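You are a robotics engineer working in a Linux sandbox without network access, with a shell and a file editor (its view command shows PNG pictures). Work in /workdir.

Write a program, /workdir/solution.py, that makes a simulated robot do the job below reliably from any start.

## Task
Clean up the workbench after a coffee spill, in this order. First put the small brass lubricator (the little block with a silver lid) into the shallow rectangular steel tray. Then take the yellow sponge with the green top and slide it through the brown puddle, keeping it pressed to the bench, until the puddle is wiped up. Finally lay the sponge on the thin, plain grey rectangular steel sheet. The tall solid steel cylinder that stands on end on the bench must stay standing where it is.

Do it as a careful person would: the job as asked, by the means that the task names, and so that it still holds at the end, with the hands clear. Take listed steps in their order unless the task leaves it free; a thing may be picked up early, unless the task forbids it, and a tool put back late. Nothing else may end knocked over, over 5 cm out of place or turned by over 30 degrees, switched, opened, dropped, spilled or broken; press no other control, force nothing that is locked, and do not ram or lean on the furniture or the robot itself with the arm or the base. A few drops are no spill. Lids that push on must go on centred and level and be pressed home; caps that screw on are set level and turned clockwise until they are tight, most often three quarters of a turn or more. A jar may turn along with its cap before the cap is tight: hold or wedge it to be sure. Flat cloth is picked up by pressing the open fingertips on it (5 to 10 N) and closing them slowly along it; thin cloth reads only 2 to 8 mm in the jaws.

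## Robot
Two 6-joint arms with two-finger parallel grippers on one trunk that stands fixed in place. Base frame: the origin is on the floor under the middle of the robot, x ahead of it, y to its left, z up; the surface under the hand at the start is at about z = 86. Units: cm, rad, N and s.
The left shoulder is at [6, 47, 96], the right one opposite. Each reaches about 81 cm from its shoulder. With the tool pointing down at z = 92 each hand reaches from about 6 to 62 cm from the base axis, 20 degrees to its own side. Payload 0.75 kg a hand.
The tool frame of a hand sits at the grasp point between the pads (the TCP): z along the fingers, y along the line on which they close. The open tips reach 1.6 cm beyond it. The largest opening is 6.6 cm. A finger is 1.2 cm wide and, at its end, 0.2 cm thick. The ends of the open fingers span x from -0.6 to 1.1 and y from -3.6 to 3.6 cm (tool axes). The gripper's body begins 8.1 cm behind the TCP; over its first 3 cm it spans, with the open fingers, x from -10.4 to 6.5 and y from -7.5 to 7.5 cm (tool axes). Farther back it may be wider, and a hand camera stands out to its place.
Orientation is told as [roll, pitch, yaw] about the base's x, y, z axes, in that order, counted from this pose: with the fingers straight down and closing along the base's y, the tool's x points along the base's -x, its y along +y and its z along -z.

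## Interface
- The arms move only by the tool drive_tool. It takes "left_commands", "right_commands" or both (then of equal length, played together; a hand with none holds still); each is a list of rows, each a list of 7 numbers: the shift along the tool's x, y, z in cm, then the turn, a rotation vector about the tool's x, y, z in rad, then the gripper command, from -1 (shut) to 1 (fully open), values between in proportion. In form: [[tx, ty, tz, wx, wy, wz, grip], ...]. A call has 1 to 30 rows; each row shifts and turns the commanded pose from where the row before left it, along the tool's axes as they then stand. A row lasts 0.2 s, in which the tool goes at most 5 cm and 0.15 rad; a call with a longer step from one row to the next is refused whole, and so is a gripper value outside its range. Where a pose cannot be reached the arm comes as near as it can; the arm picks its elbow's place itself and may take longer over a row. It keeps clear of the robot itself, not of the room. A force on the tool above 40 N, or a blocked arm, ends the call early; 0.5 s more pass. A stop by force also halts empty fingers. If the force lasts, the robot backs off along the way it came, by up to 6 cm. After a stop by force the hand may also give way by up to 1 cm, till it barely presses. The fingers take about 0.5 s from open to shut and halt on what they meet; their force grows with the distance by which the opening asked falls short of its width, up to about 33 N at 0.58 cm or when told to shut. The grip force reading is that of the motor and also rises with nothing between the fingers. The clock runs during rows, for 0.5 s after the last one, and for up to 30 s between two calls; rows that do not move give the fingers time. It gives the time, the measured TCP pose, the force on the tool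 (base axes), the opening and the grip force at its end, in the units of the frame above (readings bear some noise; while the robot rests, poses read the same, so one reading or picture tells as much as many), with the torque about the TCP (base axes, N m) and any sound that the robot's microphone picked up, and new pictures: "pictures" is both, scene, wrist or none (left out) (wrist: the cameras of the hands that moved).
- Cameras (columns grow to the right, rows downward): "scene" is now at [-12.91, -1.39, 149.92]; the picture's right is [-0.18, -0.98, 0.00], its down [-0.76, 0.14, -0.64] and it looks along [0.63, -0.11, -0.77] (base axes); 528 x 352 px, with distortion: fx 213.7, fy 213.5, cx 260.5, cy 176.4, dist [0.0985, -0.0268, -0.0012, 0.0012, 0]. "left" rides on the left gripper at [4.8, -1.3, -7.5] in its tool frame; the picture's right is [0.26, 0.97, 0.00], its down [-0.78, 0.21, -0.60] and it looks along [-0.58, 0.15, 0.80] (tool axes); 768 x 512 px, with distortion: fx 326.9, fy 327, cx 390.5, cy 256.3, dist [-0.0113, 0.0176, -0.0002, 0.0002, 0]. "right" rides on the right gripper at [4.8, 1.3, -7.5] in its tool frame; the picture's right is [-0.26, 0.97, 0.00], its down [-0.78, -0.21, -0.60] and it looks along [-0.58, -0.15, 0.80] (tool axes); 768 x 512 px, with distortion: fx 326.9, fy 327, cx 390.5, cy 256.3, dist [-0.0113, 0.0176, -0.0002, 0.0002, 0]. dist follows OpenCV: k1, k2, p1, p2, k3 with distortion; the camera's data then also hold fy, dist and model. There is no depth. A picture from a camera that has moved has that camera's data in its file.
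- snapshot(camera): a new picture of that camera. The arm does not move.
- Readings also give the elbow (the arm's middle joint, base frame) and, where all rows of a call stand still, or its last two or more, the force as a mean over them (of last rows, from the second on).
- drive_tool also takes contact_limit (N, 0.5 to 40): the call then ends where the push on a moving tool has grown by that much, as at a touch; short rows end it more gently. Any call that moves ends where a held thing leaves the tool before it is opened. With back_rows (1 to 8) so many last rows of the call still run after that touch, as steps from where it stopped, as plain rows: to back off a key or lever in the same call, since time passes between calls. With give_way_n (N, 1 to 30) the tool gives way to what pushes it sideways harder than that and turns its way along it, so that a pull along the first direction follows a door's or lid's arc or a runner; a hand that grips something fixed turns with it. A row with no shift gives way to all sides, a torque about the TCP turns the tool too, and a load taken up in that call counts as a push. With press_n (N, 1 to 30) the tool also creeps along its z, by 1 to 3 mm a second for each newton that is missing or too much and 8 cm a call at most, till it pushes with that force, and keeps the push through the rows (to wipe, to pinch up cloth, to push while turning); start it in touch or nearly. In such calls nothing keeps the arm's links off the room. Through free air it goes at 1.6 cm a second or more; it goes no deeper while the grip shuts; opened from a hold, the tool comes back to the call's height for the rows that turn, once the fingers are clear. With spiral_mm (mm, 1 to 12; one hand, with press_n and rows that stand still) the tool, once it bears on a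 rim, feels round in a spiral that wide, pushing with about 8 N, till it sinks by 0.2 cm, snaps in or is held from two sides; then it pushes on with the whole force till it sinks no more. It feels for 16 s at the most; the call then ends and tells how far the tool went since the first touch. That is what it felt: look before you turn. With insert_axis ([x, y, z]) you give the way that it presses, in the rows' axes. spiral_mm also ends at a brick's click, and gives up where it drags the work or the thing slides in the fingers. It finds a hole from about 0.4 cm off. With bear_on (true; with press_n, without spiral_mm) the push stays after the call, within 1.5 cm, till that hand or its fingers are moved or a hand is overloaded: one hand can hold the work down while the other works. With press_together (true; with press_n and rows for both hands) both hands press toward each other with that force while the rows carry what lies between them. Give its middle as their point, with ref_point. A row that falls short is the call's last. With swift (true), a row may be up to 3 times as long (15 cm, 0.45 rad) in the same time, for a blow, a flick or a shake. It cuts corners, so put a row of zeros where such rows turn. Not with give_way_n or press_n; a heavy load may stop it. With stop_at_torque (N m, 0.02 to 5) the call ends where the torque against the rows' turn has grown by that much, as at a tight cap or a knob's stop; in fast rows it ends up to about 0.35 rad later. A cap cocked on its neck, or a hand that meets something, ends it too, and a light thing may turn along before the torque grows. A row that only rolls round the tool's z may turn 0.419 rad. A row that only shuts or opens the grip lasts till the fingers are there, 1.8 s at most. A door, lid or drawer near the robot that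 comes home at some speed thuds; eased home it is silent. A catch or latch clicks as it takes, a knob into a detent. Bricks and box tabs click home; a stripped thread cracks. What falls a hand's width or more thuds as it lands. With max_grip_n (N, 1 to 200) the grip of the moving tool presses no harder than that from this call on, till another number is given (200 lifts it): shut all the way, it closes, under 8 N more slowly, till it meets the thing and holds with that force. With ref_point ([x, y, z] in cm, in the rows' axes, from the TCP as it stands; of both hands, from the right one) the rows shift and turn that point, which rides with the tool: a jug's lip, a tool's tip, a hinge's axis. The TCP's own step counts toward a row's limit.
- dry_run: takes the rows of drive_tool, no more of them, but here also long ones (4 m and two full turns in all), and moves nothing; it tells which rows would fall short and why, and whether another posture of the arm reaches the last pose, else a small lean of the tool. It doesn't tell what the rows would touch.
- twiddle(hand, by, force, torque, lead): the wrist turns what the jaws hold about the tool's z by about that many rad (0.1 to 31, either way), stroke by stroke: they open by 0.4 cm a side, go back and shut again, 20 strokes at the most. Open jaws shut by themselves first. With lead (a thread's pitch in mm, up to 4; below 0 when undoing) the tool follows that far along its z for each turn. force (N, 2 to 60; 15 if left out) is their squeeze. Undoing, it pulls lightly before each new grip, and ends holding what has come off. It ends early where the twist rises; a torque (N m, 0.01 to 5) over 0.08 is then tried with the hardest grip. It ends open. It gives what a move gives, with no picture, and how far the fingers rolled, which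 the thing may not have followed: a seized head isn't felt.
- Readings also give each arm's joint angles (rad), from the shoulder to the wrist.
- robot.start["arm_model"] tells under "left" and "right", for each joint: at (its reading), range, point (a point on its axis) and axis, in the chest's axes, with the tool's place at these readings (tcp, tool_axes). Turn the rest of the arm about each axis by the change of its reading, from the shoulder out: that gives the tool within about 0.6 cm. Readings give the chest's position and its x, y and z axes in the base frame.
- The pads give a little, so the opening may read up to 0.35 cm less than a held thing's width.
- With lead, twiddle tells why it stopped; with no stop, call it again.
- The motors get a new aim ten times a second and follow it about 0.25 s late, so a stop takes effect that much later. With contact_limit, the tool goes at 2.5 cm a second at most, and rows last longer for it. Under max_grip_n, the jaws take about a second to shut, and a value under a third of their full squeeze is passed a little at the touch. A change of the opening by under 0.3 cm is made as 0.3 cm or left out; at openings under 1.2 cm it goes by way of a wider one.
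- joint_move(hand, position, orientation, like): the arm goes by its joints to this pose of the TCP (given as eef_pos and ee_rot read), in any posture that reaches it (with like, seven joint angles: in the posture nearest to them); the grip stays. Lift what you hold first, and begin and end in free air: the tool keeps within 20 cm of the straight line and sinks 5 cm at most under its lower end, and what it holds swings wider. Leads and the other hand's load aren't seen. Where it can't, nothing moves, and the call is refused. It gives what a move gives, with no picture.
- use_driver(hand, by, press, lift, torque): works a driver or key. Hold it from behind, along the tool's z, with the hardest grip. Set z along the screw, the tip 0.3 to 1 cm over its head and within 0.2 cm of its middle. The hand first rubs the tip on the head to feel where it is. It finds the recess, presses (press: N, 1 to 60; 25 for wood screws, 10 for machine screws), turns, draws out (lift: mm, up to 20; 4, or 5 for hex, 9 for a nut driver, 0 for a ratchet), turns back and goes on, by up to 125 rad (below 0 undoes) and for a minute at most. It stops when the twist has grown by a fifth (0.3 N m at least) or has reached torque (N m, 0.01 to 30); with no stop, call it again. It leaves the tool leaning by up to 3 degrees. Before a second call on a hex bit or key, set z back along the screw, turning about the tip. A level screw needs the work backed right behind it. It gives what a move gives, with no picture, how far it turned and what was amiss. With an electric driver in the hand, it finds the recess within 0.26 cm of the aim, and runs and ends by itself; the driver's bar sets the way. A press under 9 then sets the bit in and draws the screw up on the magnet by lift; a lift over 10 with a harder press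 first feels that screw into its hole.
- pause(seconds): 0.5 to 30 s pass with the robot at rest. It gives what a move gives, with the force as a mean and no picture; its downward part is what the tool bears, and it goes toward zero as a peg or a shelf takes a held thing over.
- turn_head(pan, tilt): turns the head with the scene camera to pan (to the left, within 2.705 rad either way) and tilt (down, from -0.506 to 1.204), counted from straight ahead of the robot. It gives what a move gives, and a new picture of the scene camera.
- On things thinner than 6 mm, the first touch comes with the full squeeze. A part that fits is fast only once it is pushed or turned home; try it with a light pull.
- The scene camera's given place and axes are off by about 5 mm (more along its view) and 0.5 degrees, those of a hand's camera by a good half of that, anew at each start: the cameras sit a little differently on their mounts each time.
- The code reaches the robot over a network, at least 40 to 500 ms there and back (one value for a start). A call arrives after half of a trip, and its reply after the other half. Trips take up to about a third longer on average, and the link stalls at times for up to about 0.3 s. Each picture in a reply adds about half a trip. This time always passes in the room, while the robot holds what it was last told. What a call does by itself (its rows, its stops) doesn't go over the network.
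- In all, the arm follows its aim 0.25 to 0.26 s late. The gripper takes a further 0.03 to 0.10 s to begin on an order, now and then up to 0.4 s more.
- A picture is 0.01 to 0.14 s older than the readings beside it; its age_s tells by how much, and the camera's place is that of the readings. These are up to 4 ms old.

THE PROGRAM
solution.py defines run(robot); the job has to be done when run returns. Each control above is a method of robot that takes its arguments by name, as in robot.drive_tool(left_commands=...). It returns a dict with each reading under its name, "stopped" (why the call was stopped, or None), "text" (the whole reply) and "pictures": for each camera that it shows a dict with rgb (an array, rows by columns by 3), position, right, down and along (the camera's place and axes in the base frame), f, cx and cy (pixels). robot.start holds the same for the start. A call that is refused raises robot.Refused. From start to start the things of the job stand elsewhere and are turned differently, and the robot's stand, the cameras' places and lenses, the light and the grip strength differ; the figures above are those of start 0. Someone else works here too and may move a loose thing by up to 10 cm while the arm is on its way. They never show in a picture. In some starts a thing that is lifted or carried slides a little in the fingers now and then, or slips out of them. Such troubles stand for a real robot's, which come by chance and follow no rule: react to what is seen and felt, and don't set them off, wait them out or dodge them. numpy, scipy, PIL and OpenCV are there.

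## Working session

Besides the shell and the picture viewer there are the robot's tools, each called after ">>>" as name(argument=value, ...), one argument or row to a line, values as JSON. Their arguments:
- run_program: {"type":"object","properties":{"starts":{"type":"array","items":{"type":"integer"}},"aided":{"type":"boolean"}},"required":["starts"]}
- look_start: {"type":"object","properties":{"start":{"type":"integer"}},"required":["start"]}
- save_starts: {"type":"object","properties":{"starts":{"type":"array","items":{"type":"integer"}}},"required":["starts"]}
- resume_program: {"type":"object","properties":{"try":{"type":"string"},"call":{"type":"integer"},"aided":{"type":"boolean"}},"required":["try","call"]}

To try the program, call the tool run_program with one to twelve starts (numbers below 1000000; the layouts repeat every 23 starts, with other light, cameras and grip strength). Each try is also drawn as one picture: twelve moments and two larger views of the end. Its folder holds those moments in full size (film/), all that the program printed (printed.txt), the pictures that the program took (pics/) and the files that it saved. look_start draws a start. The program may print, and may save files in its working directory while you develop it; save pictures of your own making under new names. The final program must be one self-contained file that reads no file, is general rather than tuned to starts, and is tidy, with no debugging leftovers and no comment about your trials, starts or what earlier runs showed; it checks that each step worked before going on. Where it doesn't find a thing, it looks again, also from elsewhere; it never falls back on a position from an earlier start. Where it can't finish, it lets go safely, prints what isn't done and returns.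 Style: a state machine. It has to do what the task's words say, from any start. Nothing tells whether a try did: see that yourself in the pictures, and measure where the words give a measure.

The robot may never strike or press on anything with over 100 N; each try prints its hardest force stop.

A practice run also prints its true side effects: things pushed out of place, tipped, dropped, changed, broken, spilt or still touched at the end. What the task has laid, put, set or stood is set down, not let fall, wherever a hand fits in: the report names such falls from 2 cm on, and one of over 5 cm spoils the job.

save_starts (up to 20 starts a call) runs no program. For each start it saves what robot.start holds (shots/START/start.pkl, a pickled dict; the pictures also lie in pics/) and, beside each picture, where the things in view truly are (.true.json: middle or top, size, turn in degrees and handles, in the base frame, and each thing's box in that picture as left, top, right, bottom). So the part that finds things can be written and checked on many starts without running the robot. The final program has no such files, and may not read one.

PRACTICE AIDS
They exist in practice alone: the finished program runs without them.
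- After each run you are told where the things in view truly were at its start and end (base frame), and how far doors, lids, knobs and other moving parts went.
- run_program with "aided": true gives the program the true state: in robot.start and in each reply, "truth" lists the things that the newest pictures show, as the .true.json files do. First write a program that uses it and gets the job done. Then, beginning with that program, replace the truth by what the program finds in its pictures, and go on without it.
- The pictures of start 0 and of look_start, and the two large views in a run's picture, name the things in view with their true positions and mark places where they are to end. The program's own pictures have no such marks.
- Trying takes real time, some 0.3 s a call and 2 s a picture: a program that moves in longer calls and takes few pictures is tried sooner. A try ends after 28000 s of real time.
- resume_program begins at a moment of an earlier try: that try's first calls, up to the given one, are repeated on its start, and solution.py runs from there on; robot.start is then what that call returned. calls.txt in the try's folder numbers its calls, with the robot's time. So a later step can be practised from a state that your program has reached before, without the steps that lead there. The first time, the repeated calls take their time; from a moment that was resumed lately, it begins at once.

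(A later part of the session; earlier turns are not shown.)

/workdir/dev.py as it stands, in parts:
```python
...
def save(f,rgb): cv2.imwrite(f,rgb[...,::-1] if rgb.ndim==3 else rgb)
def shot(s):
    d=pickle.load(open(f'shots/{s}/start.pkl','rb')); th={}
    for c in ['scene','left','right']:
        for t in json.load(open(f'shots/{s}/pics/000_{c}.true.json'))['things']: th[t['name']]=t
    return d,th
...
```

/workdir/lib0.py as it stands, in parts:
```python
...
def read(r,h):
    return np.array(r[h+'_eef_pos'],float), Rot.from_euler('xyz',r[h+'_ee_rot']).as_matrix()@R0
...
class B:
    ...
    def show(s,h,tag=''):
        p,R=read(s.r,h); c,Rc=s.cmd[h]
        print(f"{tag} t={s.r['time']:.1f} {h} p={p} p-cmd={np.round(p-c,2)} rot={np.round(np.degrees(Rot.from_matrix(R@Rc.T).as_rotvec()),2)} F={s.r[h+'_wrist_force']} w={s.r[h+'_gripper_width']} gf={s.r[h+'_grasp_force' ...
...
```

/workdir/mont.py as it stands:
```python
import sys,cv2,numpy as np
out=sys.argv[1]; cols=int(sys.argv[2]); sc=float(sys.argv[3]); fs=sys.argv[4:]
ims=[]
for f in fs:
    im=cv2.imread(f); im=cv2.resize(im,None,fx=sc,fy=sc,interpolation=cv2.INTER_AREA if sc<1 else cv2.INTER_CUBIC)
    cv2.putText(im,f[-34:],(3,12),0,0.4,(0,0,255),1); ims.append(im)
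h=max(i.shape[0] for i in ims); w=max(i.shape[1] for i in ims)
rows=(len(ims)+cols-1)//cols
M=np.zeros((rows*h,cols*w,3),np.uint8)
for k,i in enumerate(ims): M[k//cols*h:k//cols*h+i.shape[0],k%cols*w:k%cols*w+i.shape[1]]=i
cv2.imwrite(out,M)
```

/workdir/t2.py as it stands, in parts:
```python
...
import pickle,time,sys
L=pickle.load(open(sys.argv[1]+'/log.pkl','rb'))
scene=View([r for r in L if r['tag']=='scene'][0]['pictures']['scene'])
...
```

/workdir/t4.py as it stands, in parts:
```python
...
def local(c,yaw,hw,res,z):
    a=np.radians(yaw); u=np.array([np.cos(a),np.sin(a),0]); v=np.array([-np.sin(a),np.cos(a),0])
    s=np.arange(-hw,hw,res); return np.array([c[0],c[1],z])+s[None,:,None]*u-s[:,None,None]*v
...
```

```bash
mkdir -p /workdir/src; cd /workdir/src; cat > a_head.py <<'E'
"""Clean up a coffee spill: lubricator into the tray, wipe the puddle, sponge onto the sheet."""
import itertools

import cv2
import numpy as np
from scipy.optimize import least_squares
from scipy.spatial.transform import Rotation

BENCH = 86.0
UP = np.array([0.0, 0.0, 1.0])
TOOL_DOWN = np.diag([-1.0, 1.0, -1.0])


def spin(rotvec):
    return cv2.Rodrigues(np.asarray(rotvec, float))[0]


def rotvec(matrix):
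    return Rotation.from_matrix(matrix).as_rotvec()


def flat(angle):
    return np.array([np.cos(angle), np.sin(angle), 0.0])


def bearing(vector):
    return float(np.arctan2(vector[1], vector[0]))


def wrap(angle, period=2 * np.pi):
    return (angle + period / 2) % period - period / 2


def at(point, z):
    return np.array([point[0], point[1], z], float)


def apart(a, b):
    return float(np.hypot(a[0] - b[0], a[1] - b[1]))


def tool_axes(heading, lean=0.0, side=0.0):
    """Fingers down and closing across the heading, then swung forward by lean and to the left by side."""
    return spin([0, 0, heading]) @ spin([side, 0, 0]) @ spin([0, -lean, 0]) @ TOOL_DOWN


def bench_grid(low, high, step, z=BENCH):
    x, y = np.meshgrid(np.arange(low[0], high[0], step), np.arange(low[1], high[1], step), indexing="ij")
    return np.stack([x, y, np.full(x.shape, float(z))], -1)


def lookup(image, pixels):
    """Bilinear samples of an image at an array of pixels of any shape."""
    uv = np.asarray(pixels, np.float32).reshape(-1, 2)
    count = len(uv)
    uv = np.concatenate([uv, np.zeros((-count % 1024, 2), np.float32)]).reshape(-1, 1024, 2)
    values = cv2.remap(image, uv, None, cv2.INTER_LINEAR)
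    return values.reshape((-1,) + image.shape[2:])[:count].reshape(np.shape(pixels)[:-1] + image.shape[2:])


def climb(score, start, steps, levels, span=3):
    """Grid search that halves its steps at each level; score(rows of parameters, scale of the steps)."""
    offsets = np.array(list(itertools.product(range(-span, span + 1), repeat=len(start))), float)
    best, top = np.array(start, float), 0.0
    for level in range(levels):
        tried = best + offsets * steps * 0.5 ** level
        scores = score(tried, 0.5 ** level)
        best, top = tried[scores.argmax()], float(scores.max())
    return best, top

E
cat > b_view.py <<'E'

# ---------------------------------------------------------------- cameras

class View:
    """A picture with its camera. `error` (shift, turn about `pivot`) corrects the pose that was read."""

    def __init__(self, picture, pivot=None, position=None):
        self.rgb = picture["rgb"].astype(np.float32)
        self.matrix = np.array([[picture["f"], 0, picture["cx"]],
                                [0, picture.get("fy", picture["f"]), picture["cy"]], [0, 0, 1.0]])
        self.dist = np.array(picture.get("dist", np.zeros(5)), float)
        self.read_axes = spin(rotvec(np.array([picture["right"], picture["down"], picture["along"]], float).T))
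        self.read_position = np.array(picture["position"] if position is None else position, float)
        self.on_hand = pivot is not None
        self.pivot = np.array(pivot, float) if self.on_hand else self.read_position
        self.correct(np.zeros(6))
        self.clear = self._not_robot()

    def _not_robot(self):
        value = cv2.blur(self.rgb.max(2), (5, 5))
        if not self.on_hand:
            return np.ones(value.shape, np.float32)
        tint = cv2.blur(self.rgb[..., 0] - self.rgb[..., 2], (5, 5))
        dark = (value < 0.42 * np.percentile(value, 85)) & (tint < 0.3 * value + 4)
        dark = cv2.morphologyEx(dark.astype(np.uint8), cv2.MORPH_OPEN, np.ones((11, 11), np.uint8))
        return 1 - cv2.dilate(dark, np.ones((13, 13), np.uint8)).astype(np.float32)

    def placed(self, error):
        turn = spin(error[3:])
        return turn @ self.read_axes, self.pivot + error[:3] + turn @ (self.read_position - self.pivot)

    def correct(self, error):
        self.error = np.array(error, float)
        self.axes, self.position = self.placed(self.error)

    @property
    def height(self):
        return self.position[2] - BENCH

    def pixels(self, local):
        """Pixels of points that are given in the camera's own axes."""
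        depth = np.maximum(local[..., 2], 1e-3)
        x, y = np.clip(local[..., 0] / depth, -1.8, 1.8), np.clip(local[..., 1] / depth, -1.8, 1.8)
        k1, k2, p1, p2, k3 = self.dist
        r2 = np.minimum(x * x + y * y, 2.6)
        gain = 1 + r2 * (k1 + r2 * (k2 + r2 * k3))
        u = x * gain + 2 * p1 * x * y + p2 * (r2 + 2 * x * x)
        v = y * gain + p1 * (r2 + 2 * y * y) + 2 * p2 * x * y
        return np.stack([u, v], -1) * self.matrix.diagonal()[:2] + self.matrix[:2, 2]

    def project(self, points):
        return self.pixels((np.asarray(points, float) - self.position) @ self.axes)

    def sample(self, image, points):
        return lookup(image, self.project(points))

    def sees(self, points):
        return self.sample(self.clear, points) > 0.99

    def drop(self, points, z):
        """Where the lines of sight through these points cross the height z."""
        rays = np.asarray(points, float) - self.position
        return self.position + rays * (z - self.position[2]) / rays[..., 2:]

    def texture(self, grid, step):
        """The bench's fine pattern as seen from straight above, and where it is in sight."""
        image = np.log(self.rgb + 12)
        blur = 0.4 * step * self.matrix[0, 0] / self.height
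        if blur > 0.5:
            image = cv2.GaussianBlur(image, (0, 0), blur)
        seen = self.sees(grid) & (np.linalg.norm(grid[..., :2] - self.position[:2], axis=-1) < 2.2 * self.height)
        weight = seen.astype(np.float32)
        top = self.sample(image, grid) * weight[..., None]
        fine, wide = (cv2.GaussianBlur(top, (0, 0), s) / (cv2.GaussianBlur(weight, (0, 0), s)[..., None] + 1e-4)
                      for s in (0.9, 4.0))
        return (fine - wide) * weight[..., None], seen


class Ties:
    """Patches of the bench that two views both show."""

    def __init__(self, old, new, step, reach, half=12):
        self.old, self.new, self.height = old, new, new.height
        grid = bench_grid(np.maximum(new.position[:2] - 2.2 * new.height, [19, -70]),
                          np.minimum(new.position[:2] + 2.2 * new.height, [68, 70]), step)
        (first, seen_first), (second, seen_second) = old.texture(grid, step), new.texture(grid, step)
        n = int(np.ceil(reach / step))
        first = cv2.copyMakeBorder(first, n, n, n, n, cv2.BORDER_CONSTANT)
        both = seen_first & seen_second
        found = []
        for i, j in itertools.product(*(range(half, size - half, half) for size in both.shape)):
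            patch = np.s_[i - half:i + half + 1, j - half:j + half + 1]
            if both[patch].mean() < 0.85:
                continue
            window = first[i - half:i + half + 1 + 2 * n, j - half:j + half + 1 + 2 * n]
            peak = self._peak(cv2.matchTemplate(window, second[patch], cv2.TM_CCOEFF_NORMED))
            if peak:
                found.append([*grid[i, j], *(grid[i, j, :2] + (peak[0] - n) * step), BENCH, *peak[1].ravel() / step])
        found = np.array(found).reshape(-1, 10)
        self.rays = (found[:, 3:6] - old.position) @ old.axes, (found[:, :3] - new.position) @ new.axes
        self.weights = found[:, 6:].reshape(-1, 2, 2)

    @staticmethod
    def _peak(scores):
        """The best match's place and, from the peak's sharpness, its weight in each direction."""
        i, j = np.unravel_index(scores.argmax(), scores.shape)
        if scores[i, j] < 0.55 or not (0 < i < scores.shape[0] - 1 and 0 < j < scores.shape[1] - 1):
            return None
        q = scores[i - 1:i + 2, j - 1:j + 2].astype(float)
        mixed = (q[0, 2] + q[2, 0] - q[0, 0] - q[2, 2]) / 4
        bend, ways = np.linalg.eigh([[2 * q[1, 1] - q[0, 1] - q[2, 1], mixed],
                                     [mixed, 2 * q[1, 1] - q[1, 0] - q[1, 2]]])
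        bend = np.maximum(bend, 1e-4)
        shift = ways @ (ways.T @ [(q[2, 1] - q[0, 1]) / 2, (q[1, 2] - q[1, 0]) / 2] / bend)
        return np.array([i, j]) + np.clip(shift, -1, 1), 3 * (ways * np.sqrt(bend / (1.03 - q[1, 1]))).T

    def gaps(self, errors):
        spots = []
        for view, rays in zip((self.old, self.new), self.rays):
            axes, position = view.placed(errors.get(view, view.error))
            way = rays @ axes.T
            spots.append(position[:2] + way[:, :2] * (BENCH - position[2]) / np.minimum(way[:, 2:], -1e-3))
        return (spots[0] - spots[1]) * self.height / (position[2] - BENCH)

    def misfit(self, errors):
        return np.einsum("nij,nj->ni", self.weights, self.gaps(errors))

    def agreeing(self):
        return int((np.linalg.norm(self.misfit({}), axis=1) < 2).sum())


def adjust(views, ties, softness):
    """Correct the poses of these hand views until their patches of the bench coincide."""
    def residuals(x):
        errors = dict(zip(views, x.reshape(-1, 6)))
        parts = [error / [0.7, 0.7, 0.7, 0.08, 0.08, 0.08] for error in errors.values()]
        for tie in ties:
            misfit = tie.misfit(errors)
            size = (misfit ** 2).sum(1, keepdims=True) / softness ** 2 + 1e-9
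            parts.append((misfit * np.sqrt(np.log1p(size) / size)).ravel())
        return np.concatenate(parts)

    fit = least_squares(residuals, np.concatenate([view.error for view in views]), max_nfev=25,
                        x_scale=np.tile([1, 1, 1, 0.05, 0.05, 0.05], len(views)))
    for view, error in zip(views, fit.x.reshape(-1, 6)):
        view.correct(error)


def turn_to_match(ties):
    """Turn a hand view about the fingertips to where most of its patches vote for."""
    view = ties.new
    gaps = ties.gaps({})
    slopes = np.stack([(ties.gaps({view: view.error + 0.01 * way}) - gaps) / 0.01 for way in np.eye(6)[3:]], -1)
    turns = np.radians(list(itertools.product(range(-10, 11), repeat=3)))
    left = gaps + np.einsum("nij,kj->kni", slopes, turns)
    votes = np.exp(-(left ** 2).sum(-1) / 0.7).sum(1) - np.linalg.norm(turns, axis=1)
    view.correct(view.error + np.r_[0, 0, 0, turns[votes.argmax()]])


FINGER_OUTLINE = np.array([[1.42, 4.53, -1.0], [0.93, 3.3, 1.6], [-0.12, 3.3, 1.6], [-0.98, 3.52, -1.0]])


def camera_mount(views, place, axes):
    """Where a hand's camera sits in the tool frame, from the outline of the open fingertips."""
    lens = views[0]
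    share = np.linspace(0.08, 0.92, 14)[:, None]
    points, normals = [], []
    for outline in (FINGER_OUTLINE, FINGER_OUTLINE * [1, -1, 1]):
        corners = lens.pixels((outline - place) @ axes)
        for k in range(3):
            normal = (corners[k + 1] - corners[k])[::-1] * [1, -1]
            normal *= np.sign(normal @ (corners[k:k + 2].mean(0) - corners.mean(0))) / np.linalg.norm(normal)
            points.append(outline[k] + share * (outline[k + 1] - outline[k]))
            normals.append(np.tile(normal, (len(share), 1)))
    points, normals = np.concatenate(points), np.concatenate(normals)
    values = [np.log(view.rgb.max(2) + 10) for view in views]

    def score(places, scale):
        uv = lens.pixels((points - places[:, None]) @ axes)
        out = normals * max(0.8, 5 * scale)
        return sum(np.tanh((lookup(value, uv + out) - lookup(value, uv - out)) / 0.7).mean(1) for value in values)

    rough, _ = climb(score, place, 0.13, 1, span=7)
    return climb(score, rough, 0.13, 5, span=2)[0]

E
cat > ../t7.py <<'E'
exec(open('src/a_head.py').read()+open('src/b_view.py').read())
from dev import shot
import pickle,time
np.set_printoptions(precision=2,suppress=True,linewidth=200)
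out=pickle.load(open('v/tips.pkl','rb'))
for h in('left','right'):
  E=[]
  for s in range(40):
    d,_=shot(s); v=View(d['pictures'][h],d[h+'_eef_pos']); Rt=Rotation.from_euler('xyz',d[h+'_ee_rot']).as_matrix()@TOOL_DOWN
    place=Rt.T@(v.position-d[h+'_eef_pos']); ax=Rt.T@v.axes; t=time.time()
    m=camera_mount([v],place,ax)
    e=[v.pixels((FINGER_OUTLINE[1:3]*[1,sg,1]-m)@ax)-out[h,sg][s][1:3] for sg in(-1,1)]
    E.append(np.ravel(e))
    if np.abs(e).max()>2: print(h,s,m-place,np.ravel(e),time.time()-t)
  print(h,np.mean(E,0),np.median(np.abs(E),0))
E
cd ..; python3 t7.py
```

```text
left 2 [0.1  0.25 0.11] [-0.7   2.51 -1.16  2.46 -0.21 -0.19 -0.06  0.05] 0.035216331481933594
left 38 [ 0.08 -0.42  0.37] [-1.25  2.05 -1.63  1.81  0.09  0.03 -0.16  0.08] 0.03281593322753906
left [-0.24  0.6  -0.59  0.53  0.28 -0.11  0.04  0.23] [0.36 0.59 0.59 0.54 0.29 0.33 0.07 0.39]
right 0 [-0.46 -0.34  0.3 ] [ 0.42  2.54  0.14  1.04 -0.24 -0.02  0.6   0.63] 0.03286027908325195
right 19 [-0.31 -0.29 -0.03] [ 0.83  2.22  0.09  0.89 -0.07  0.21  0.38  0.38] 0.031377315521240234
right 21 [-0.08  0.21  0.12] [-5.25 -1.02 -3.94  0.44  0.44  0.27  0.4   0.48] 0.03226327896118164
right 31 [ 0.43  0.14 -0.06] [ 0.04 -0.19 -0.07  0.55  0.9   5.35  0.71  0.67] 0.03153228759765625
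right 35 [-0.25 -0.31 -0.07] [ 0.15  2.21 -0.18  0.98 -0.88 -0.18  0.29  0.26] 0.03162574768066406
right 37 [-0.37  0.16  0.03] [ 1.23  2.63 -0.06  0.21  0.15  0.56  1.48  2.17] 0.0317685604095459
right [-0.23  0.04 -0.16  0.21  0.17  0.64  0.55  0.53] [0.36 0.43 0.13 0.55 0.25 0.57 0.54 0.64]
```

```bash
cd /workdir; cat > x_hand.py <<'E'

import pickle
np.set_printoptions(precision=2,suppress=True,linewidth=200)
LOG=[]
class Hand:
    def __init__(s,W,name):
        s.W,s.name=W,name; s.aim=s.reading(); s.grip=1.; s.error=np.zeros(6); s.views=[]; s.ties=[]
        p,R=s.aim; v=View(W.r['pictures'][name],p); s.cam_axes=R.T@v.axes; s.mount=camera_mount([v],R.T@(v.position-p),s.cam_axes)
    def reading(s):
        r=s.W.r; return np.array(r[s.name+'_eef_pos'],float),Rotation.from_euler('xyz',r[s.name+'_ee_rot']).as_matrix()@TOOL_DOWN
    def pose(s):
        p,R=s.reading(); return p+s.error[:3],spin(s.error[3:])@R
    def drive(s,p1,R1,grip=None,step=3.,ang=.12,hold=0,pic='none',tag='',**k):
        if grip is not None: s.grip=grip
        p,R=s.aim; w=rotvec(R.T@R1); n=max(1,int(np.ceil(max(np.linalg.norm(p1-p)/step,np.linalg.norm(w)/ang)))); rr=[]
        for i in range(n):
            rr.append([*map(float,R.T@(p1-p)/n),*map(float,w/n),s.grip]); R=R@spin(w/n)
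        rr+=[[0.]*6+[s.grip]]*hold
        while rr:
            s.W.r=s.W.robot.drive_tool(**{s.name+'_commands':rr[:30]},pictures=pic if len(rr)<=30 else 'none',**k); rr=rr[30:]
        s.aim=(np.array(p1,float),R1); r=s.W.r; h=s.name; q,Q=s.reading()
        LOG.append(dict(r,tag=tag,hand=h))
        if tag: print(f"{tag} t={r['time']:.1f} true={s.pose()[0]} p-cmd={q-p1} rot={np.degrees(rotvec(Q@R1.T))} F={r[h+'_wrist_force']} w={r[h+'_gripper_width']} gf={r[h+'_grasp_force']} {r['stopped'] or ''}")
    def go(s,p,R,**k): s.drive(np.array(p,float)-s.error[:3],spin(-s.error[3:])@R,**k)
    def nudge(s,d,w=(0,0,0),**k): s.drive(s.aim[0]+d,spin(w)@s.aim[1],**k)
    def look(s):
        if s.name not in s.W.r.get('pictures',{}):
            s.W.r=dict(s.W.r,**s.W.robot.snapshot(camera=s.name)); LOG.append(dict(s.W.r,tag='snap',hand=s.name))
        p,R=s.reading(); v=View(s.W.r['pictures'][s.name],p,p+R@s.mount); v.correct(s.error); scene=s.W.scene
        if not s.views: turn_to_match(Ties(scene,v,.35,.2*v.height+1,10))
        for reach,soft in((1.5,3),(.7,1.5)):
            tt=[Ties(scene,v,.3,max(reach,1.2))]+[Ties(u,v,max(u.height,v.height)/180,reach) for u in s.views[-2:]]
            adjust([v],tt,soft)
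        s.views.append(v); s.ties+=tt
        if len(s.views)<=3: adjust(s.views,s.ties,1.5)
        s.error=v.error.copy(); print('   look',s.error[:3],np.degrees(s.error[3:]),[(t.agreeing(),len(t.weights)) for t in tt]); return v
class World:
    def __init__(s,robot):
        s.robot=robot; s.r=robot.start; LOG.append(dict(s.r,tag='start')); s.L=Hand(s,'left'); s.R=Hand(s,'right')
        s.T={t['name']:t for t in s.r.get('truth',[])}
    def park(s):
        for h,sg in((s.L,1),(s.R,-1)):
            h.drive(at(h.aim[0],113),h.aim[1]); h.drive(np.array([32,47.*sg,113]),tool_axes(0),step=4)
        s.r=s.robot.turn_head(pan=0.,tilt=.85); s.scene=View(s.r['pictures']['scene']); LOG.append(dict(s.r,tag='scene'))
        s.T.update({t['name']:t for t in s.r.get('truth',[])})
def fit_sponge(v,c,yaw):
    g=v.rgb; S=np.clip((g[...,1]-g[...,0])/(g[...,1]+g[...,0]+10)/.12,-1,1).astype(np.float32)
    t=np.linspace(-1,1,24); P=np.array([(3.9*a,3.2*b) for b in(-1,1) for a in t]+[(4.7*b,2.4*a) for b in(-1,1) for a in t[::2]])
    N=np.array([(0,b) for b in(-1,1) for a in t]+[(b,0) for b in(-1,1) for a in t[::2]])
    def world(q,P):
        co,si=np.cos(q[:,2:3]),np.sin(q[:,2:3]); return np.stack([q[:,:1]+co*P[:,0]-si*P[:,1],q[:,1:2]+si*P[:,0]+co*P[:,1],np.full((len(q),len(P)),89.2)],-1)
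    def score(q,sc):
        o=max(.04,.5*sc); a,b=world(q,P*q[:,3:4].mean()*0+P-o*N),world(q,P+o*N); ok=v.sees(a)&v.sees(b)
        return ((v.sample(S,a)-v.sample(S,b))*ok).mean(1)
    def score2(q,sc):
        o=max(.04,.5*sc); out=np.zeros(len(q))
        for g_ in np.unique(q[:,3]):
            k=q[:,3]==g_; a,b=world(q[k],P+(g_-o)*N),world(q[k],P+(g_+o)*N); ok=v.sees(a)&v.sees(b); out[k]=((v.sample(S,a)-v.sample(S,b))*ok).mean(1)
        return out
    q,sc=climb(score2,[c[0],c[1],yaw,0],np.array([.5,.5,.06,.05]),6)
    print('   sponge',q[:2],np.degrees(q[2]).round(2),'grow',q[3].round(3),'score',round(sc,2)); return at(q,89.2),q[2]
def sponge_truth(W):
    S=W.T['sponge']; c=np.array(S['centre']); q=np.array(S['corners'])[:,:2]; e=max([q[1]-q[0],q[2]-q[1]],key=np.linalg.norm)
    rad=bearing(c-[6,47,0]); return c,rad+wrap(bearing(e)-rad,np.pi)
E
cat > e2.py <<'E'
def run(robot):
    W=World(robot); W.park(); h=W.L; c,hd=sponge_truth(W); lean=.3
    h.go(at(c-6*flat(hd),106),tool_axes(hd,0),pic='wrist',tag='hi'); v=h.look(); c,hd=fit_sponge(v,c,hd)
    h.go(at(c-4*flat(hd),98),tool_axes(hd,lean),pic='wrist',tag='mid'); v=h.look(); c,hd=fit_sponge(v,c,hd)
    R=tool_axes(hd,lean); y=R[:,1]
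    h.go(at(c-1*flat(hd),92.5),R,pic='wrist',tag='low'); v=h.look(); c,hd=fit_sponge(v,c,hd)
    def off():
        p,Q=h.pose(); tip=p+Q@[.4,0,1.6]; return f"lat={(tip-c)@y:.3f} along={(tip-c)@flat(hd):.2f} z={tip[2]:.2f} rot={np.degrees(rotvec(R.T@Q))}"
    print(off())
    for d in [.1]*6+[-.1]*10+[.3,.3,-.3,-.3]:
        h.nudge(d*y); print(d,off(),'cmd-lat',round((h.reading()[0]-h.aim[0])@y,2))
    for i in range(3):
        h.nudge(0*y,hold=5); print(0,off())
    for i in range(6):
        p,Q=h.pose(); tip=p+Q@[.4,0,1.6]; e=(c-tip)@y
        if abs(e)<.04: break
        h.nudge(e*y); print('fix',off())
    h.nudge(0*y,pic='wrist'); v=h.look(); c,hd=fit_sponge(v,c,hd); print(off())
    for i in range(12):
        p,Q=h.pose(); tip=p+Q@[.4,0,1.6]; e=(c-tip)@y
        if tip[2]<87.1: break
        h.nudge(-.5*UP+e*y*.7,tag='down',pic='wrist' if tip[2]<90.2 else 'none'); print('   ',off())
    h.nudge(0*y,grip=-1.,hold=6,max_grip_n=8,pic='both',tag='grip')
    h.nudge(4*UP,pic='both',tag='lift')
    pickle.dump(LOG,open('log.pkl','wb'))
E
cat src/a_head.py src/b_view.py x_hand.py e2.py > solution.py
```

```text
(no output)
```

>>> run_program(
  starts=[0],
  aided=true,
)

```text
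start 0: the program ran to its end; ended at 61 s after 45 calls; force stops 0; side effects: sponge is still touched; sponge was laid on the spill, not wiped over it; picture: runs/004_start0/film.png
truly, at the start (base frame, cm): brass lubricator middle [39.1, -15.4, 87.5], turned 62.0 degrees; steel parts tray middle [55.6, -27.6, 87.1], turned -18.0 degrees; sponge middle [38.0, 23.9, 87.6]; steel tender panel middle [54.1, 16.4, 86.1], turned -90.0 degrees; steel billet middle [34.6, -42.6, 93.0], turned -75.0 degrees; 15 mm spanner middle [52.0, -4.5, 86.4], turned -88.0 degrees; new change gear middle [65.0, -10.0, 86.6], turned -90.0 degrees; sanding block middle [55.5, 29.5, 87.5], turned -2.0 degrees; top tool chest drawer middle [41.6, -29.0, 66.5], slid to 0.0 (shut 0.0, open 37.5); mesh rig crank middle [61.0, -44.1, 90.0], turned to 0.0 degrees (shut 0.0, open 360.0)
truly, at the end (base frame, cm): brass lubricator middle [39.1, -15.4, 87.5], turned 62.0 degrees; steel parts tray middle [55.6, -27.6, 87.1], turned -18.0 degrees; sponge middle [37.4, 24.1, 89.8]; steel tender panel middle [54.1, 16.4, 86.1], turned -90.0 degrees; steel billet middle [34.6, -42.6, 93.0], turned -75.0 degrees; sanding block middle [55.5, 29.5, 87.5], turned -2.0 degrees; bronze bush middle [63.0, 38.0, 88.2], slid to 0.0 (shut 0.0, open 1.3); gear with a started bush middle [63.0, 38.0, 87.0], turned -90.0 degrees; sooty clack valve middle [68.4, 21.2, 87.8], turned -60.0 degrees; 15 mm spanner middle [52.0, -4.5, 86.4], turned -88.0 degrees; oily eccentric middle [68.0, 12.0, 86.8], turned -40.0 degrees; gear with a started bush middle [63.0, 47.0, 87.0], turned -90.0 degrees; hammer middle [51.5, 66.0, 87.6], turned -88.0 degrees; mesh rig crank middle [61.0, -44.1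, 90.0], turned to 0.0 degrees (shut 0.0, open 360.0); cleaning fluid bottle middle [75.0, 29.5, 91.5], turned -80.0 degrees; cleaning fluid cap middle [75.0, 29.5, 96.6], turned -80.0 degrees
truly, parts that move: top tool chest drawer slides from 0 (shut) to 375 (open) mm: 0 at the start, 0 to 0 on the way, 0 at the end; mesh rig crank turns from 0 (shut) to 360 (open) degrees: 0 at the start, 0 to 0 on the way, 0 at the end; bronze bush slides from 0 (shut) to 13 (open) mm: 0 at the start, 0 to 0 on the way, 0 at the end; spoke's cross strip turns from 0 (shut) to 360 (open) degrees: 0 at the start, 0 to 0 on the way, 0 at the end
1  -0.52  0.22] cmd-lat -0.23
-0.3 lat=-0.270 along=-0.96 z=91.17 rot=[ 1.02 -0.53  0.  ] cmd-lat 0.07
-0.3 lat=-0.578 along=-0.95 z=91.14 rot=[ 1.07 -0.47 -0.  ] cmd-lat 0.07
0 lat=-0.591 along=-0.97 z=91.12 rot=[ 1.07 -0.47 -0.  ]
0 lat=-0.605 along=-0.98 z=91.10 rot=[ 1.13 -0.36 -0.  ]
0 lat=-0.604 along=-1.00 z=91.07 rot=[ 1.13 -0.36 -0.  ]
fix lat=-0.260 along=-1.01 z=91.07 rot=[ 1.06 -0.41  0.1 ]
fix lat=-0.026 along=-1.01 z=91.10 rot=[ 1.1  -0.41  0.21]
   look [ 0.09  0.7  -0.27] [ 3.48  1.58 -1.16] [(2, 5), (157, 228), (361, 515)]
   sponge [37.88 24.49] -40.09 grow -0.002 score 0.72
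lat=-0.012 along=-1.00 z=91.03 rot=[ 1.09 -0.45  0.13]
down t=46.8 true=[37.21 25.16 92.63] p-cmd=[-0.05 -0.22  0.67] rot=[-0.97 -0.46 -0.11] F=[2.1, -1.6, 6.1] w=6.6 gf=0.1 
    lat=0.039 along=-0.82 z=90.99 rot=[ 1.09 -0.96  0.15]
down t=47.7 true=[37.26 25.12 92.15] p-cmd=[ 0.02 -0.24  0.69] rot=[-0.97 -0.46 -0.11] F=[1.6, -2.7, 8.1] w=6.6 gf=0.1 
    lat=0.041 along=-0.76 z=90.51 rot=[ 1.09 -0.96  0.15]
down t=48.6 true=[37.2  25.16 91.63] p-cmd=[-0.02 -0.18  0.67] rot=[-0.97 -0.46  0.  ] F=[1.5, -1.7, 7.1] w=6.6 gf=0.0 
    lat=0.033 along=-0.83 z=89.99 rot=[ 1.05 -0.96  0.05]
down t=49.6 true=[37.32 25.1  91.16] p-cmd=[ 0.11 -0.22  0.7 ] rot=[-0.97 -0.46  0.11] F=[2.3, -1.2, 7.9] w=6.6 gf=0.2 
    lat=0.066 along=-0.70 z=89.52 rot=[ 1.01 -0.97 -0.06]
down t=50.6 true=[37.3  25.11 90.66] p-cmd=[ 0.12 -0.18  0.7 ] rot=[-0.97 -0.46  0.11] F=[3.2, -1.7, 7.0] w=6.6 gf=0.0 
    lat=0.060 along=-0.72 z=89.02 rot=[ 1.01 -0.97 -0.06]
down t=51.7 true=[37.3  25.12 90.18] p-cmd=[ 0.15 -0.13  0.72] rot=[-1.04 -0.55  0.17] F=[2.1, -0.5, 8.4] w=6.6 gf=0.1 
    lat=0.068 along=-0.72 z=88.54 rot=[ 0.99 -1.09 -0.11]
down t=52.7 true=[37.33 25.06 89.72] p-cmd=[ 0.21 -0.16  0.76] rot=[-0.97 -0.46  0.17] F=[2.7, 0.2, 5.8] w=6.6 gf=0.1 
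    lat=0.042 along=-0.67 z=88.08 rot=[ 0.99 -0.97 -0.11]
down t=53.8 true=[37.3  25.07 89.18] p-cmd=[ 0.2  -0.13  0.72] rot=[-0.97 -0.46  0.11] F=[3.1, -1.4, 7.4] w=6.6 gf=0.1 
    lat=0.030 along=-0.69 z=87.54 rot=[ 1.01 -0.97 -0.06]
down t=54.9 true=[37.3  25.   88.69] p-cmd=[ 0.22 -0.18  0.73] rot=[-0.88 -0.53  0.16] F=[3.5, -1.1, 7.4] w=6.6 gf=0.0 
    lat=-0.020 along=-0.65 z=87.05 rot=[ 0.89 -0.97 -0.06]
grip t=58.5 true=[37.2  24.97 88.55] p-cmd=[ 0.12 -0.21  0.59] rot=[-0.91 -0.21 -0.15] F=[0.3, -1.5, 6.7] w=5.04 gf=5.0 
lift t=60.4 true=[36.79 25.26 90.96] p-cmd=[-0.29  0.08 -1.  ] rot=[ 0.23  1.45 -0.09] F=[0.1, 0.1, -10.5] w=4.73 gf=5.8
```

```bash
cd /workdir; head -44 runs/004_start0/printed.txt | cut -c1-150; cd runs/004_start0/pics; python3 ../../../mont.py /workdir/v/m1.png 3 0.66 $(ls *_left.png | tail -9)
```

```text
hi t=11.3 true=[ 33.14  28.18 106.16] p-cmd=[-0.33  0.35  0.16] rot=[-0.53  0.61  0.55] F=[-10.2, 7.8, -7.1] w=6.6 gf=0.1 
   look [0.29 1.18 0.09] [4.52 0.09 0.8 ] [(52, 79)]
   sponge [37.83 24.57] -40.52 grow 0.014 score 0.75
mid t=13.2 true=[34.7  27.08 97.71] p-cmd=[-0.08 -0.09 -0.29] rot=[0.43 1.15 0.04] F=[11.0, -9.0, 2.1] w=6.6 gf=0.0 
   look [ 0.21  0.92 -0.23] [ 3.89  1.24 -0.79] [(16, 24), (108, 136)]
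   sponge [37.83 24.59] -40.62 grow -0.005 score 0.78
low t=15.1 true=[37.13 25.21 93.19] p-cmd=[ 0.06 -0.03  0.69] rot=[-1.18 -0.14 -0.03] F=[3.0, 0.5, 6.6] w=6.6 gf=0.0 
   look [ 0.08  0.69 -0.19] [ 3.52  1.59 -1.12] [(1, 5), (37, 47), (181, 249)]
   sponge [37.88 24.49] -40.3 grow 0.008 score 0.72
lat=-0.238 along=-0.87 z=91.59 rot=[ 1.37 -0.82 -0.09]
0.1 lat=-0.230 along=-0.83 z=91.44 rot=[ 1.28 -0.82 -0.04] cmd-lat -0.08
0.1 lat=-0.168 along=-0.84 z=91.41 rot=[ 1.15 -0.82  0.07] cmd-lat -0.12
0.1 lat=-0.100 along=-0.86 z=91.41 rot=[ 1.06 -0.81  0.12] cmd-lat -0.16
0.1 lat=0.014 along=-0.88 z=91.38 rot=[ 1.1  -0.81  0.23] cmd-lat -0.14
0.1 lat=0.156 along=-0.87 z=91.38 rot=[ 1.06 -0.81  0.12] cmd-lat -0.1
0.1 lat=0.193 along=-0.88 z=91.36 rot=[ 1.06 -0.81  0.12] cmd-lat -0.17
-0.1 lat=0.188 along=-0.92 z=91.34 rot=[ 1.06 -0.76  0.12] cmd-lat -0.07
-0.1 lat=0.182 along=-0.93 z=91.32 rot=[ 1.02 -0.7   0.01] cmd-lat 0.02
-0.1 lat=0.030 along=-0.91 z=91.29 rot=[ 1.07 -0.7   0.01] cmd-lat -0.03
-0.1 lat=-0.034 along=-0.91 z=91.27 rot=[ 1.07 -0.65  0.01] cmd-lat 0.01
-0.1 lat=-0.105 along=-0.91 z=91.25 rot=[ 1.07 -0.65  0.01] cmd-lat 0.04
-0.1 lat=-0.189 along=-0.92 z=91.26 rot=[ 1.07 -0.65  0.01] cmd-lat 0.05
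-0.1 lat=-0.283 along=-0.92 z=91.24 rot=[ 1.13 -0.53  0.  ] cmd-lat 0.06
-0.1 lat=-0.382 along=-0.93 z=91.21 rot=[ 1.13 -0.53  0.  ] cmd-lat 0.06
-0.1 lat=-0.452 along=-0.94 z=91.19 rot=[ 1.13 -0.53  0.  ] cmd-lat 0.09
-0.1 lat=-0.609 along=-0.94 z=91.17 rot=[ 1.13 -0.42 -0.  ] cmd-lat 0.04
0.3 lat=-0.591 along=-0.95 z=91.16 rot=[ 1.06 -0.41  0.1 ] cmd-lat -0.25
0.3 lat=-0.271 along=-0.96 z=91.17 rot=[ 1.1  -0.52  0.22] cmd-lat -0.23
-0.3 lat=-0.270 along=-0.96 z=91.17 rot=[ 1.02 -0.53  0.  ] cmd-lat 0.07
-0.3 lat=-0.578 along=-0.95 z=91.14 rot=[ 1.07 -0.47 -0.  ] cmd-lat 0.07
0 lat=-0.591 along=-0.97 z=91.12 rot=[ 1.07 -0.47 -0.  ]
0 lat=-0.605 along=-0.98 z=91.10 rot=[ 1.13 -0.36 -0.  ]
0 lat=-0.604 along=-1.00 z=91.07 rot=[ 1.13 -0.36 -0.  ]
fix lat=-0.260 along=-1.01 z=91.07 rot=[ 1.06 -0.41  0.1 ]
fix lat=-0.026 along=-1.01 z=91.10 rot=[ 1.1  -0.41  0.21]
   look [ 0.09  0.7  -0.27] [ 3.48  1.58 -1.16] [(2, 5), (157, 228), (361, 515)]
   sponge [37.88 24.49] -40.09 grow -0.002 score 0.72
lat=-0.012 along=-1.00 z=91.03 rot=[ 1.09 -0.45  0.13]
down t=46.8 true=[37.21 25.16 92.63] p-cmd=[-0.05 -0.22  0.67] rot=[-0.97 -0.46 -0.11] F=[2.1, -1.6, 6.1] w=6.6 gf=0.1 
    lat=0.039 along=-0.82 z=90.99 rot=[ 1.09 -0.96  0.15]
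down t=47.7 true=[37.26 25.12 92.15] p-cmd=[ 0.02 -0.24  0.69] rot=[-0.97 -0.46 -0.11] F=[1.6, -2.7, 8.1] w=6.6 gf=0.1 
    lat=0.041 along=-0.76 z=90.51 rot=[ 1.09 -0.96  0.15]
down t=48.6 true=[37.2  25.16 91.63] p-cmd=[-0.02 -0.18  0.67] rot=[-0.97 -0.46  0.  ] F=[1.5, -1.7, 7.1] w=6.6 gf=0.0 
    lat=0.033 along=-0.83 z=89.99 rot=[ 1.05 -0.96  0.05]
```

View /workdir/v/m1.png

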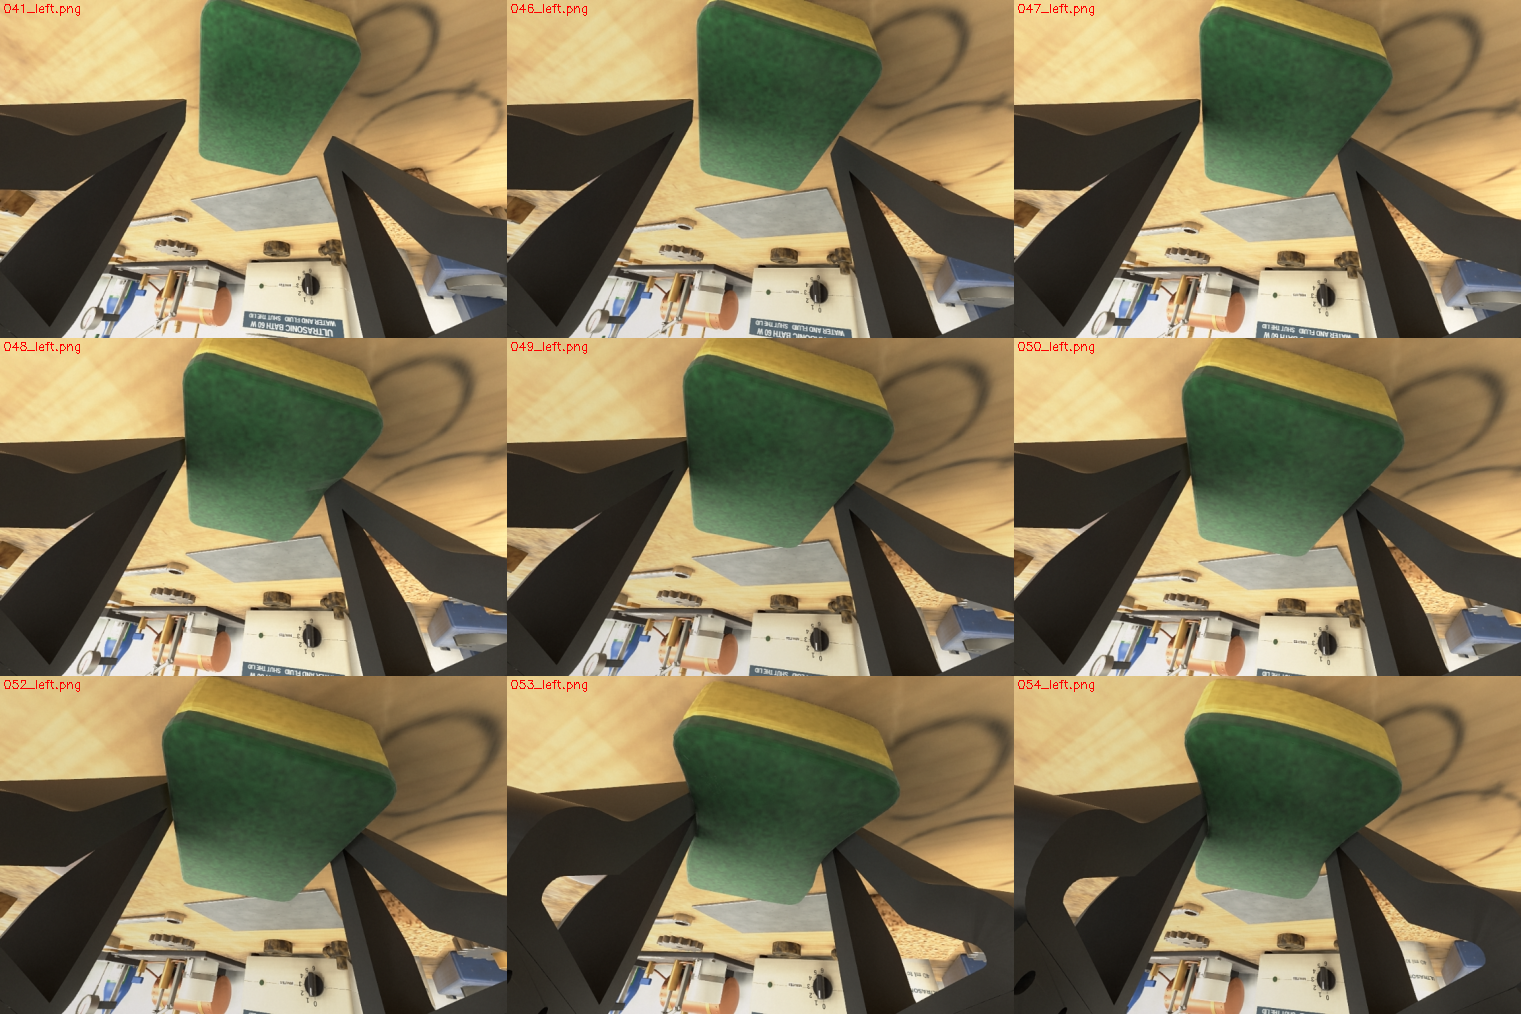

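```bash
cd /workdir; cat > e_grab.py <<'E'
def grab(W,lean=.3,force=8,depth=87.2,bias=0.):
    h=W.L; c,hd=sponge_truth(W)
    h.go(at(c-6*flat(hd),106),tool_axes(hd,0),pic='wrist'); v=h.look(); c,hd=fit_sponge(v,c,hd)
    h.go(at(c-4*flat(hd),98),tool_axes(hd,lean),pic='wrist'); v=h.look(); c,hd=fit_sponge(v,c,hd)
    R=tool_axes(hd,lean); y=R[:,1]
    h.go(at(c-.5*flat(hd),91.8),R,pic='wrist'); v=h.look(); c,hd=fit_sponge(v,c,hd)
    c=c+bias*y
    def tip():
        p,Q=h.pose(); return p+Q@[.4,0,1.6]
    for i in range(6):
        e=(c-tip())@y
        if abs(e)<.05: break
        h.nudge(e*y)
    while tip()[2]>depth+.1:
        h.nudge(-min(.8,tip()[2]-depth)*UP+(c-tip())@y*y*.7)
    print('tip',tip()-c,(tip()-c)@y)
    h.nudge(0*y,pic='wrist')
    h.nudge(0*y,grip=-1.,hold=6,max_grip_n=force,tag='grip')
    z0=h.pose()[0][2]; held=h.pose()[1].T@(at(c,86)-h.pose()[0])
    h.nudge(4*UP,pic='wrist',tag='lift')
    return z0,held
E
cat > e3.py <<'E'
def run(robot):
    W=World(robot); W.park(); h=W.L; lean=.3
    z0,held=grab(W,lean,10)
    P=np.array([38.5,5.6,86]); hd=bearing(P-[6,47,0]); R=tool_axes(hd,lean); y=R[:,1]; x=flat(hd)
    def put(q,dz,**k): h.go(q+dz*UP-R@held,R,**k)
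    put(P+8*y,3.5,tag='over',pic='both'); put(P+8*y,0.5,tag='near')
    for i in range(6):
        h.nudge(-.3*UP,tag='down',hold=2)
        if h.pose()[0][2]<z0-.45: break
    h.nudge(0*y,pic='both')
    h.nudge(-8*y,step=1,tag='half',pic='both')
    h.nudge(-8*y,step=1,tag='stroke',pic='both')
    h.nudge(16*y,step=1,tag='back',pic='both')
    h.nudge(0*y,hold=10,press_n=3,insert_axis=list(map(float,R.T@-UP)),tag='press',pic='both')
    h.nudge(-16*y,step=1,press_n=3,insert_axis=list(map(float,R.T@-UP)),tag='pstroke',pic='both')
    h.nudge(0*y,tag='zero')
    h.nudge(4*UP,tag='up');h.nudge(22*y,tag='away',pic='both')
    pickle.dump(LOG,open('log.pkl','wb'))
E
cat src/a_head.py src/b_view.py x_hand.py e_grab.py e3.py > solution.py
```

```text
(no output)
```

>>> run_program(
  starts=[0],
  aided=true,
)

```text
start 0: the program ran to its end; ended at 68 s after 39 calls; force stops 0; side effects: sponge is still touched; picture: runs/005_start0/film.png
truly, at the start (base frame, cm): brass lubricator middle [39.1, -15.4, 87.5], turned 62.0 degrees; steel parts tray middle [55.6, -27.6, 87.1], turned -18.0 degrees; sponge middle [38.0, 23.9, 87.6]; steel tender panel middle [54.1, 16.4, 86.1], turned -90.0 degrees; steel billet middle [34.6, -42.6, 93.0], turned -75.0 degrees; 15 mm spanner middle [52.0, -4.5, 86.4], turned -88.0 degrees; new change gear middle [65.0, -10.0, 86.6], turned -90.0 degrees; sanding block middle [55.5, 29.5, 87.5], turned -2.0 degrees; top tool chest drawer middle [41.6, -29.0, 66.5], slid to 0.0 (shut 0.0, open 37.5); mesh rig crank middle [61.0, -44.1, 90.0], turned to 0.0 degrees (shut 0.0, open 360.0)
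truly, at the end (base frame, cm): brass lubricator middle [39.1, -15.4, 87.5], turned 62.0 degrees; steel parts tray middle [55.6, -27.6, 87.1], turned -18.0 degrees; sponge middle [49.1, 13.4, 89.5]; steel tender panel middle [54.1, 16.4, 86.1], turned -90.0 degrees; steel billet middle [34.6, -42.6, 93.0], turned -75.0 degrees; sanding block middle [55.5, 29.5, 87.5], turned -2.0 degrees; oily eccentric middle [68.0, 12.0, 86.8], turned -40.0 degrees; 15 mm spanner middle [52.0, -4.5, 86.4], turned -88.0 degrees; sooty clack valve middle [68.4, 21.2, 87.8], turned -60.0 degrees; bath timer middle [75.8, 15.5, 91.2], turned to 0.0 degrees (shut 0.0, open 180.0); gear with a started bush middle [63.0, 38.0, 87.0], turned -90.0 degrees; new change gear middle [65.0, -10.0, 86.6], turned -90.0 degrees; cleaning fluid bottle middle [75.0, 29.5, 91.5], turned -80.0 degrees; cleaning fluid cap middle [75.0, 29.5, 96.6], turned -80.0 degrees; gear with a started bush middle [63.0, 47.0, 87.0], turned -90.0 degrees; mesh rig crank middle [61.0, -44.1, 90.0], turned to 0.0 degrees (shut 0.0, open 360.0)
truly, parts that move: top tool chest drawer slides from 0 (shut) to 375 (open) mm: 0 at the start, 0 to 0 on the way, 0 at the end; mesh rig crank turns from 0 (shut) to 360 (open) degrees: 0 at the start, 0 to 0 on the way, 0 at the end; bronze bush slides from 0 (shut) to 13 (open) mm: 0 at the start, 0 to 0 on the way, 0 at the end; spoke's cross strip turns from 0 (shut) to 360 (open) degrees: 0 at the start, 0 to 0 on the way, 0 at the end; bath timer turns from 0 (shut) to 180 (open) degrees: 0 at the start, 0 to 0 on the way, 0 at the end; bath lid turns from 0 (shut) to 105 (open) degrees: -0 at the start, -0 to -0 on the way, -0 at the end
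w 0.014 score 0.75
   look [ 0.22  0.92 -0.23] [ 3.86  1.26 -0.78] [(15, 23), (111, 137)]
   sponge [37.83 24.57] -40.62 grow -0.005 score 0.78
   look [ 0.1   0.71 -0.16] [ 3.36  1.61 -1.24] [(0, 3), (26, 35), (133, 191)]
   sponge [37.88 24.49] -40.09 grow -0.009 score 0.46
tip [-0.18  0.09 -1.98] -0.044829975262636004
grip t=31.9 true=[37.62 24.69 88.68] p-cmd=[ 0.13 -0.19  0.57] rot=[-0.99 -0.44  0.01] F=[3.4, -2.5, 7.7] w=4.07 gf=7.7 
lift t=33.5 true=[37.11 25.08 91.19] p-cmd=[-0.38  0.2  -0.92] rot=[ 0.18  1.26 -0.16] F=[-0.4, -1.1, -9.0] w=3.7 gf=7.4 
over t=35.6 true=[44.27 11.03 92.4 ] p-cmd=[-0.3   0.32  0.22] rot=[-0.61  0.2   0.67] F=[-12.8, 12.5, -2.4] w=3.63 gf=7.6 
near t=36.8 true=[44.6  10.75 89.97] p-cmd=[0.03 0.04 0.79] rot=[-0.67 -0.34  0.36] F=[4.2, -2.7, 5.5] w=3.63 gf=8.1 
down t=38.1 true=[44.59 10.67 89.55] p-cmd=[ 0.02 -0.04  0.67] rot=[-0.67 -0.34  0.36] F=[1.7, -1.4, 4.9] w=3.63 gf=8.2 
down t=39.4 true=[44.62 10.63 89.34] p-cmd=[ 0.05 -0.08  0.76] rot=[-0.65 -0.46  0.28] F=[4.4, -2.8, 6.2] w=3.63 gf=7.6 
down t=40.8 true=[44.63 10.61 89.07] p-cmd=[ 0.06 -0.1   0.79] rot=[-0.69 -0.5   0.23] F=[3.4, -2.1, 6.6] w=3.63 gf=7.5 
down t=42.1 true=[44.67 10.58 88.86] p-cmd=[ 0.1  -0.13  0.88] rot=[-0.83 -0.61  0.23] F=[1.2, -1.8, 7.5] w=3.65 gf=8.2 
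down t=43.4 true=[44.7  10.52 88.7 ] p-cmd=[ 0.13 -0.19  1.02] rot=[-0.87 -0.64  0.28] F=[0.8, -0.1, 8.7] w=3.65 gf=8.0 
down t=44.8 true=[44.76 10.48 88.6 ] p-cmd=[ 0.19 -0.23  1.22] rot=[-1.05 -0.79  0.23] F=[1.6, -1.0, 10.3] w=3.67 gf=8.8 
half t=48.5 true=[39.76  6.17 88.25] p-cmd=[1.48 0.4  0.87] rot=[-0.62 -1.48  0.71] F=[16.2, -8.1, 10.6] w=3.7 gf=9.9 
stroke t=51.1 true=[32.77  1.2  88.27] p-cmd=[0.79 0.37 0.89] rot=[-0.68 -1.04  0.45] F=[-4.4, 17.7, 3.7] w=3.67 gf=8.5 
back t=55.5 true=[43.75  9.85 88.35] p-cmd=[-0.82 -0.86  0.97] rot=[-1.35 -0.42 -0.31] F=[-15.6, 8.1, 5.9] w=3.67 gf=9.2 
press t=58.6 true=[43.87  9.78 88.28] p-cmd=[-0.7  -0.93  0.9 ] rot=[-1.55 -0.44 -0.41] F=[-13.5, 6.3, 7.5] w=3.67 gf=8.9 
pstroke t=62.8 true=[33.18  1.35 88.04] p-cmd=[1.2  0.52 0.66] rot=[-0.94 -1.54  0.77] F=[-2.6, 18.5, 7.5] w=3.7 gf=9.9 
zero t=64.0 true=[33.1   1.25 88.02] p-cmd=[1.12 0.42 0.64] rot=[-0.94 -1.54  0.65] F=[-2.3, 16.1, 6.5] w=3.7 gf=9.4 
up t=65.2 true=[31.8   1.29 88.7 ] p-cmd=[-0.18  0.46 -2.68] rot=[1.75 0.7  0.46] F=[-0.2, 3.1, -8.4] w=3.65 gf=8.2 
away t=67.5 true=[48.82 14.32 90.89] p-cmd=[-0.47 -0.09 -0.49] rot=[-0.35  0.07  0.14] F=[-16.3, 11.5, -2.4] w=3.63 gf=8.5
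```

```bash
cd /workdir; cat > t8.py <<'E'
from dev import *
import sys
L=pickle.load(open(sys.argv[1]+'/log.pkl','rb'))
a=[];b=[]
for r in L:
    P=r.get('pictures',{})
    if 'scene' in P and 'left' in P and r['tag']!='start':
        i=cv2.resize(P['left']['rgb'],(384,256),interpolation=cv2.INTER_AREA); cv2.putText(i,r['tag'],(3,250),0,.6,(255,0,0),2)
        a.append(np.vstack([i,cv2.resize(P['scene']['rgb'][130:215,185:313],(384,256),interpolation=cv2.INTER_CUBIC)]))
while len(a)%4: a.append(a[0]*0)
save('v/m1.png',np.vstack([np.hstack(a[i:i+4]) for i in range(0,len(a),4)]))
E
python3 t8.py runs/005_start0
```

```text
(no output)
```

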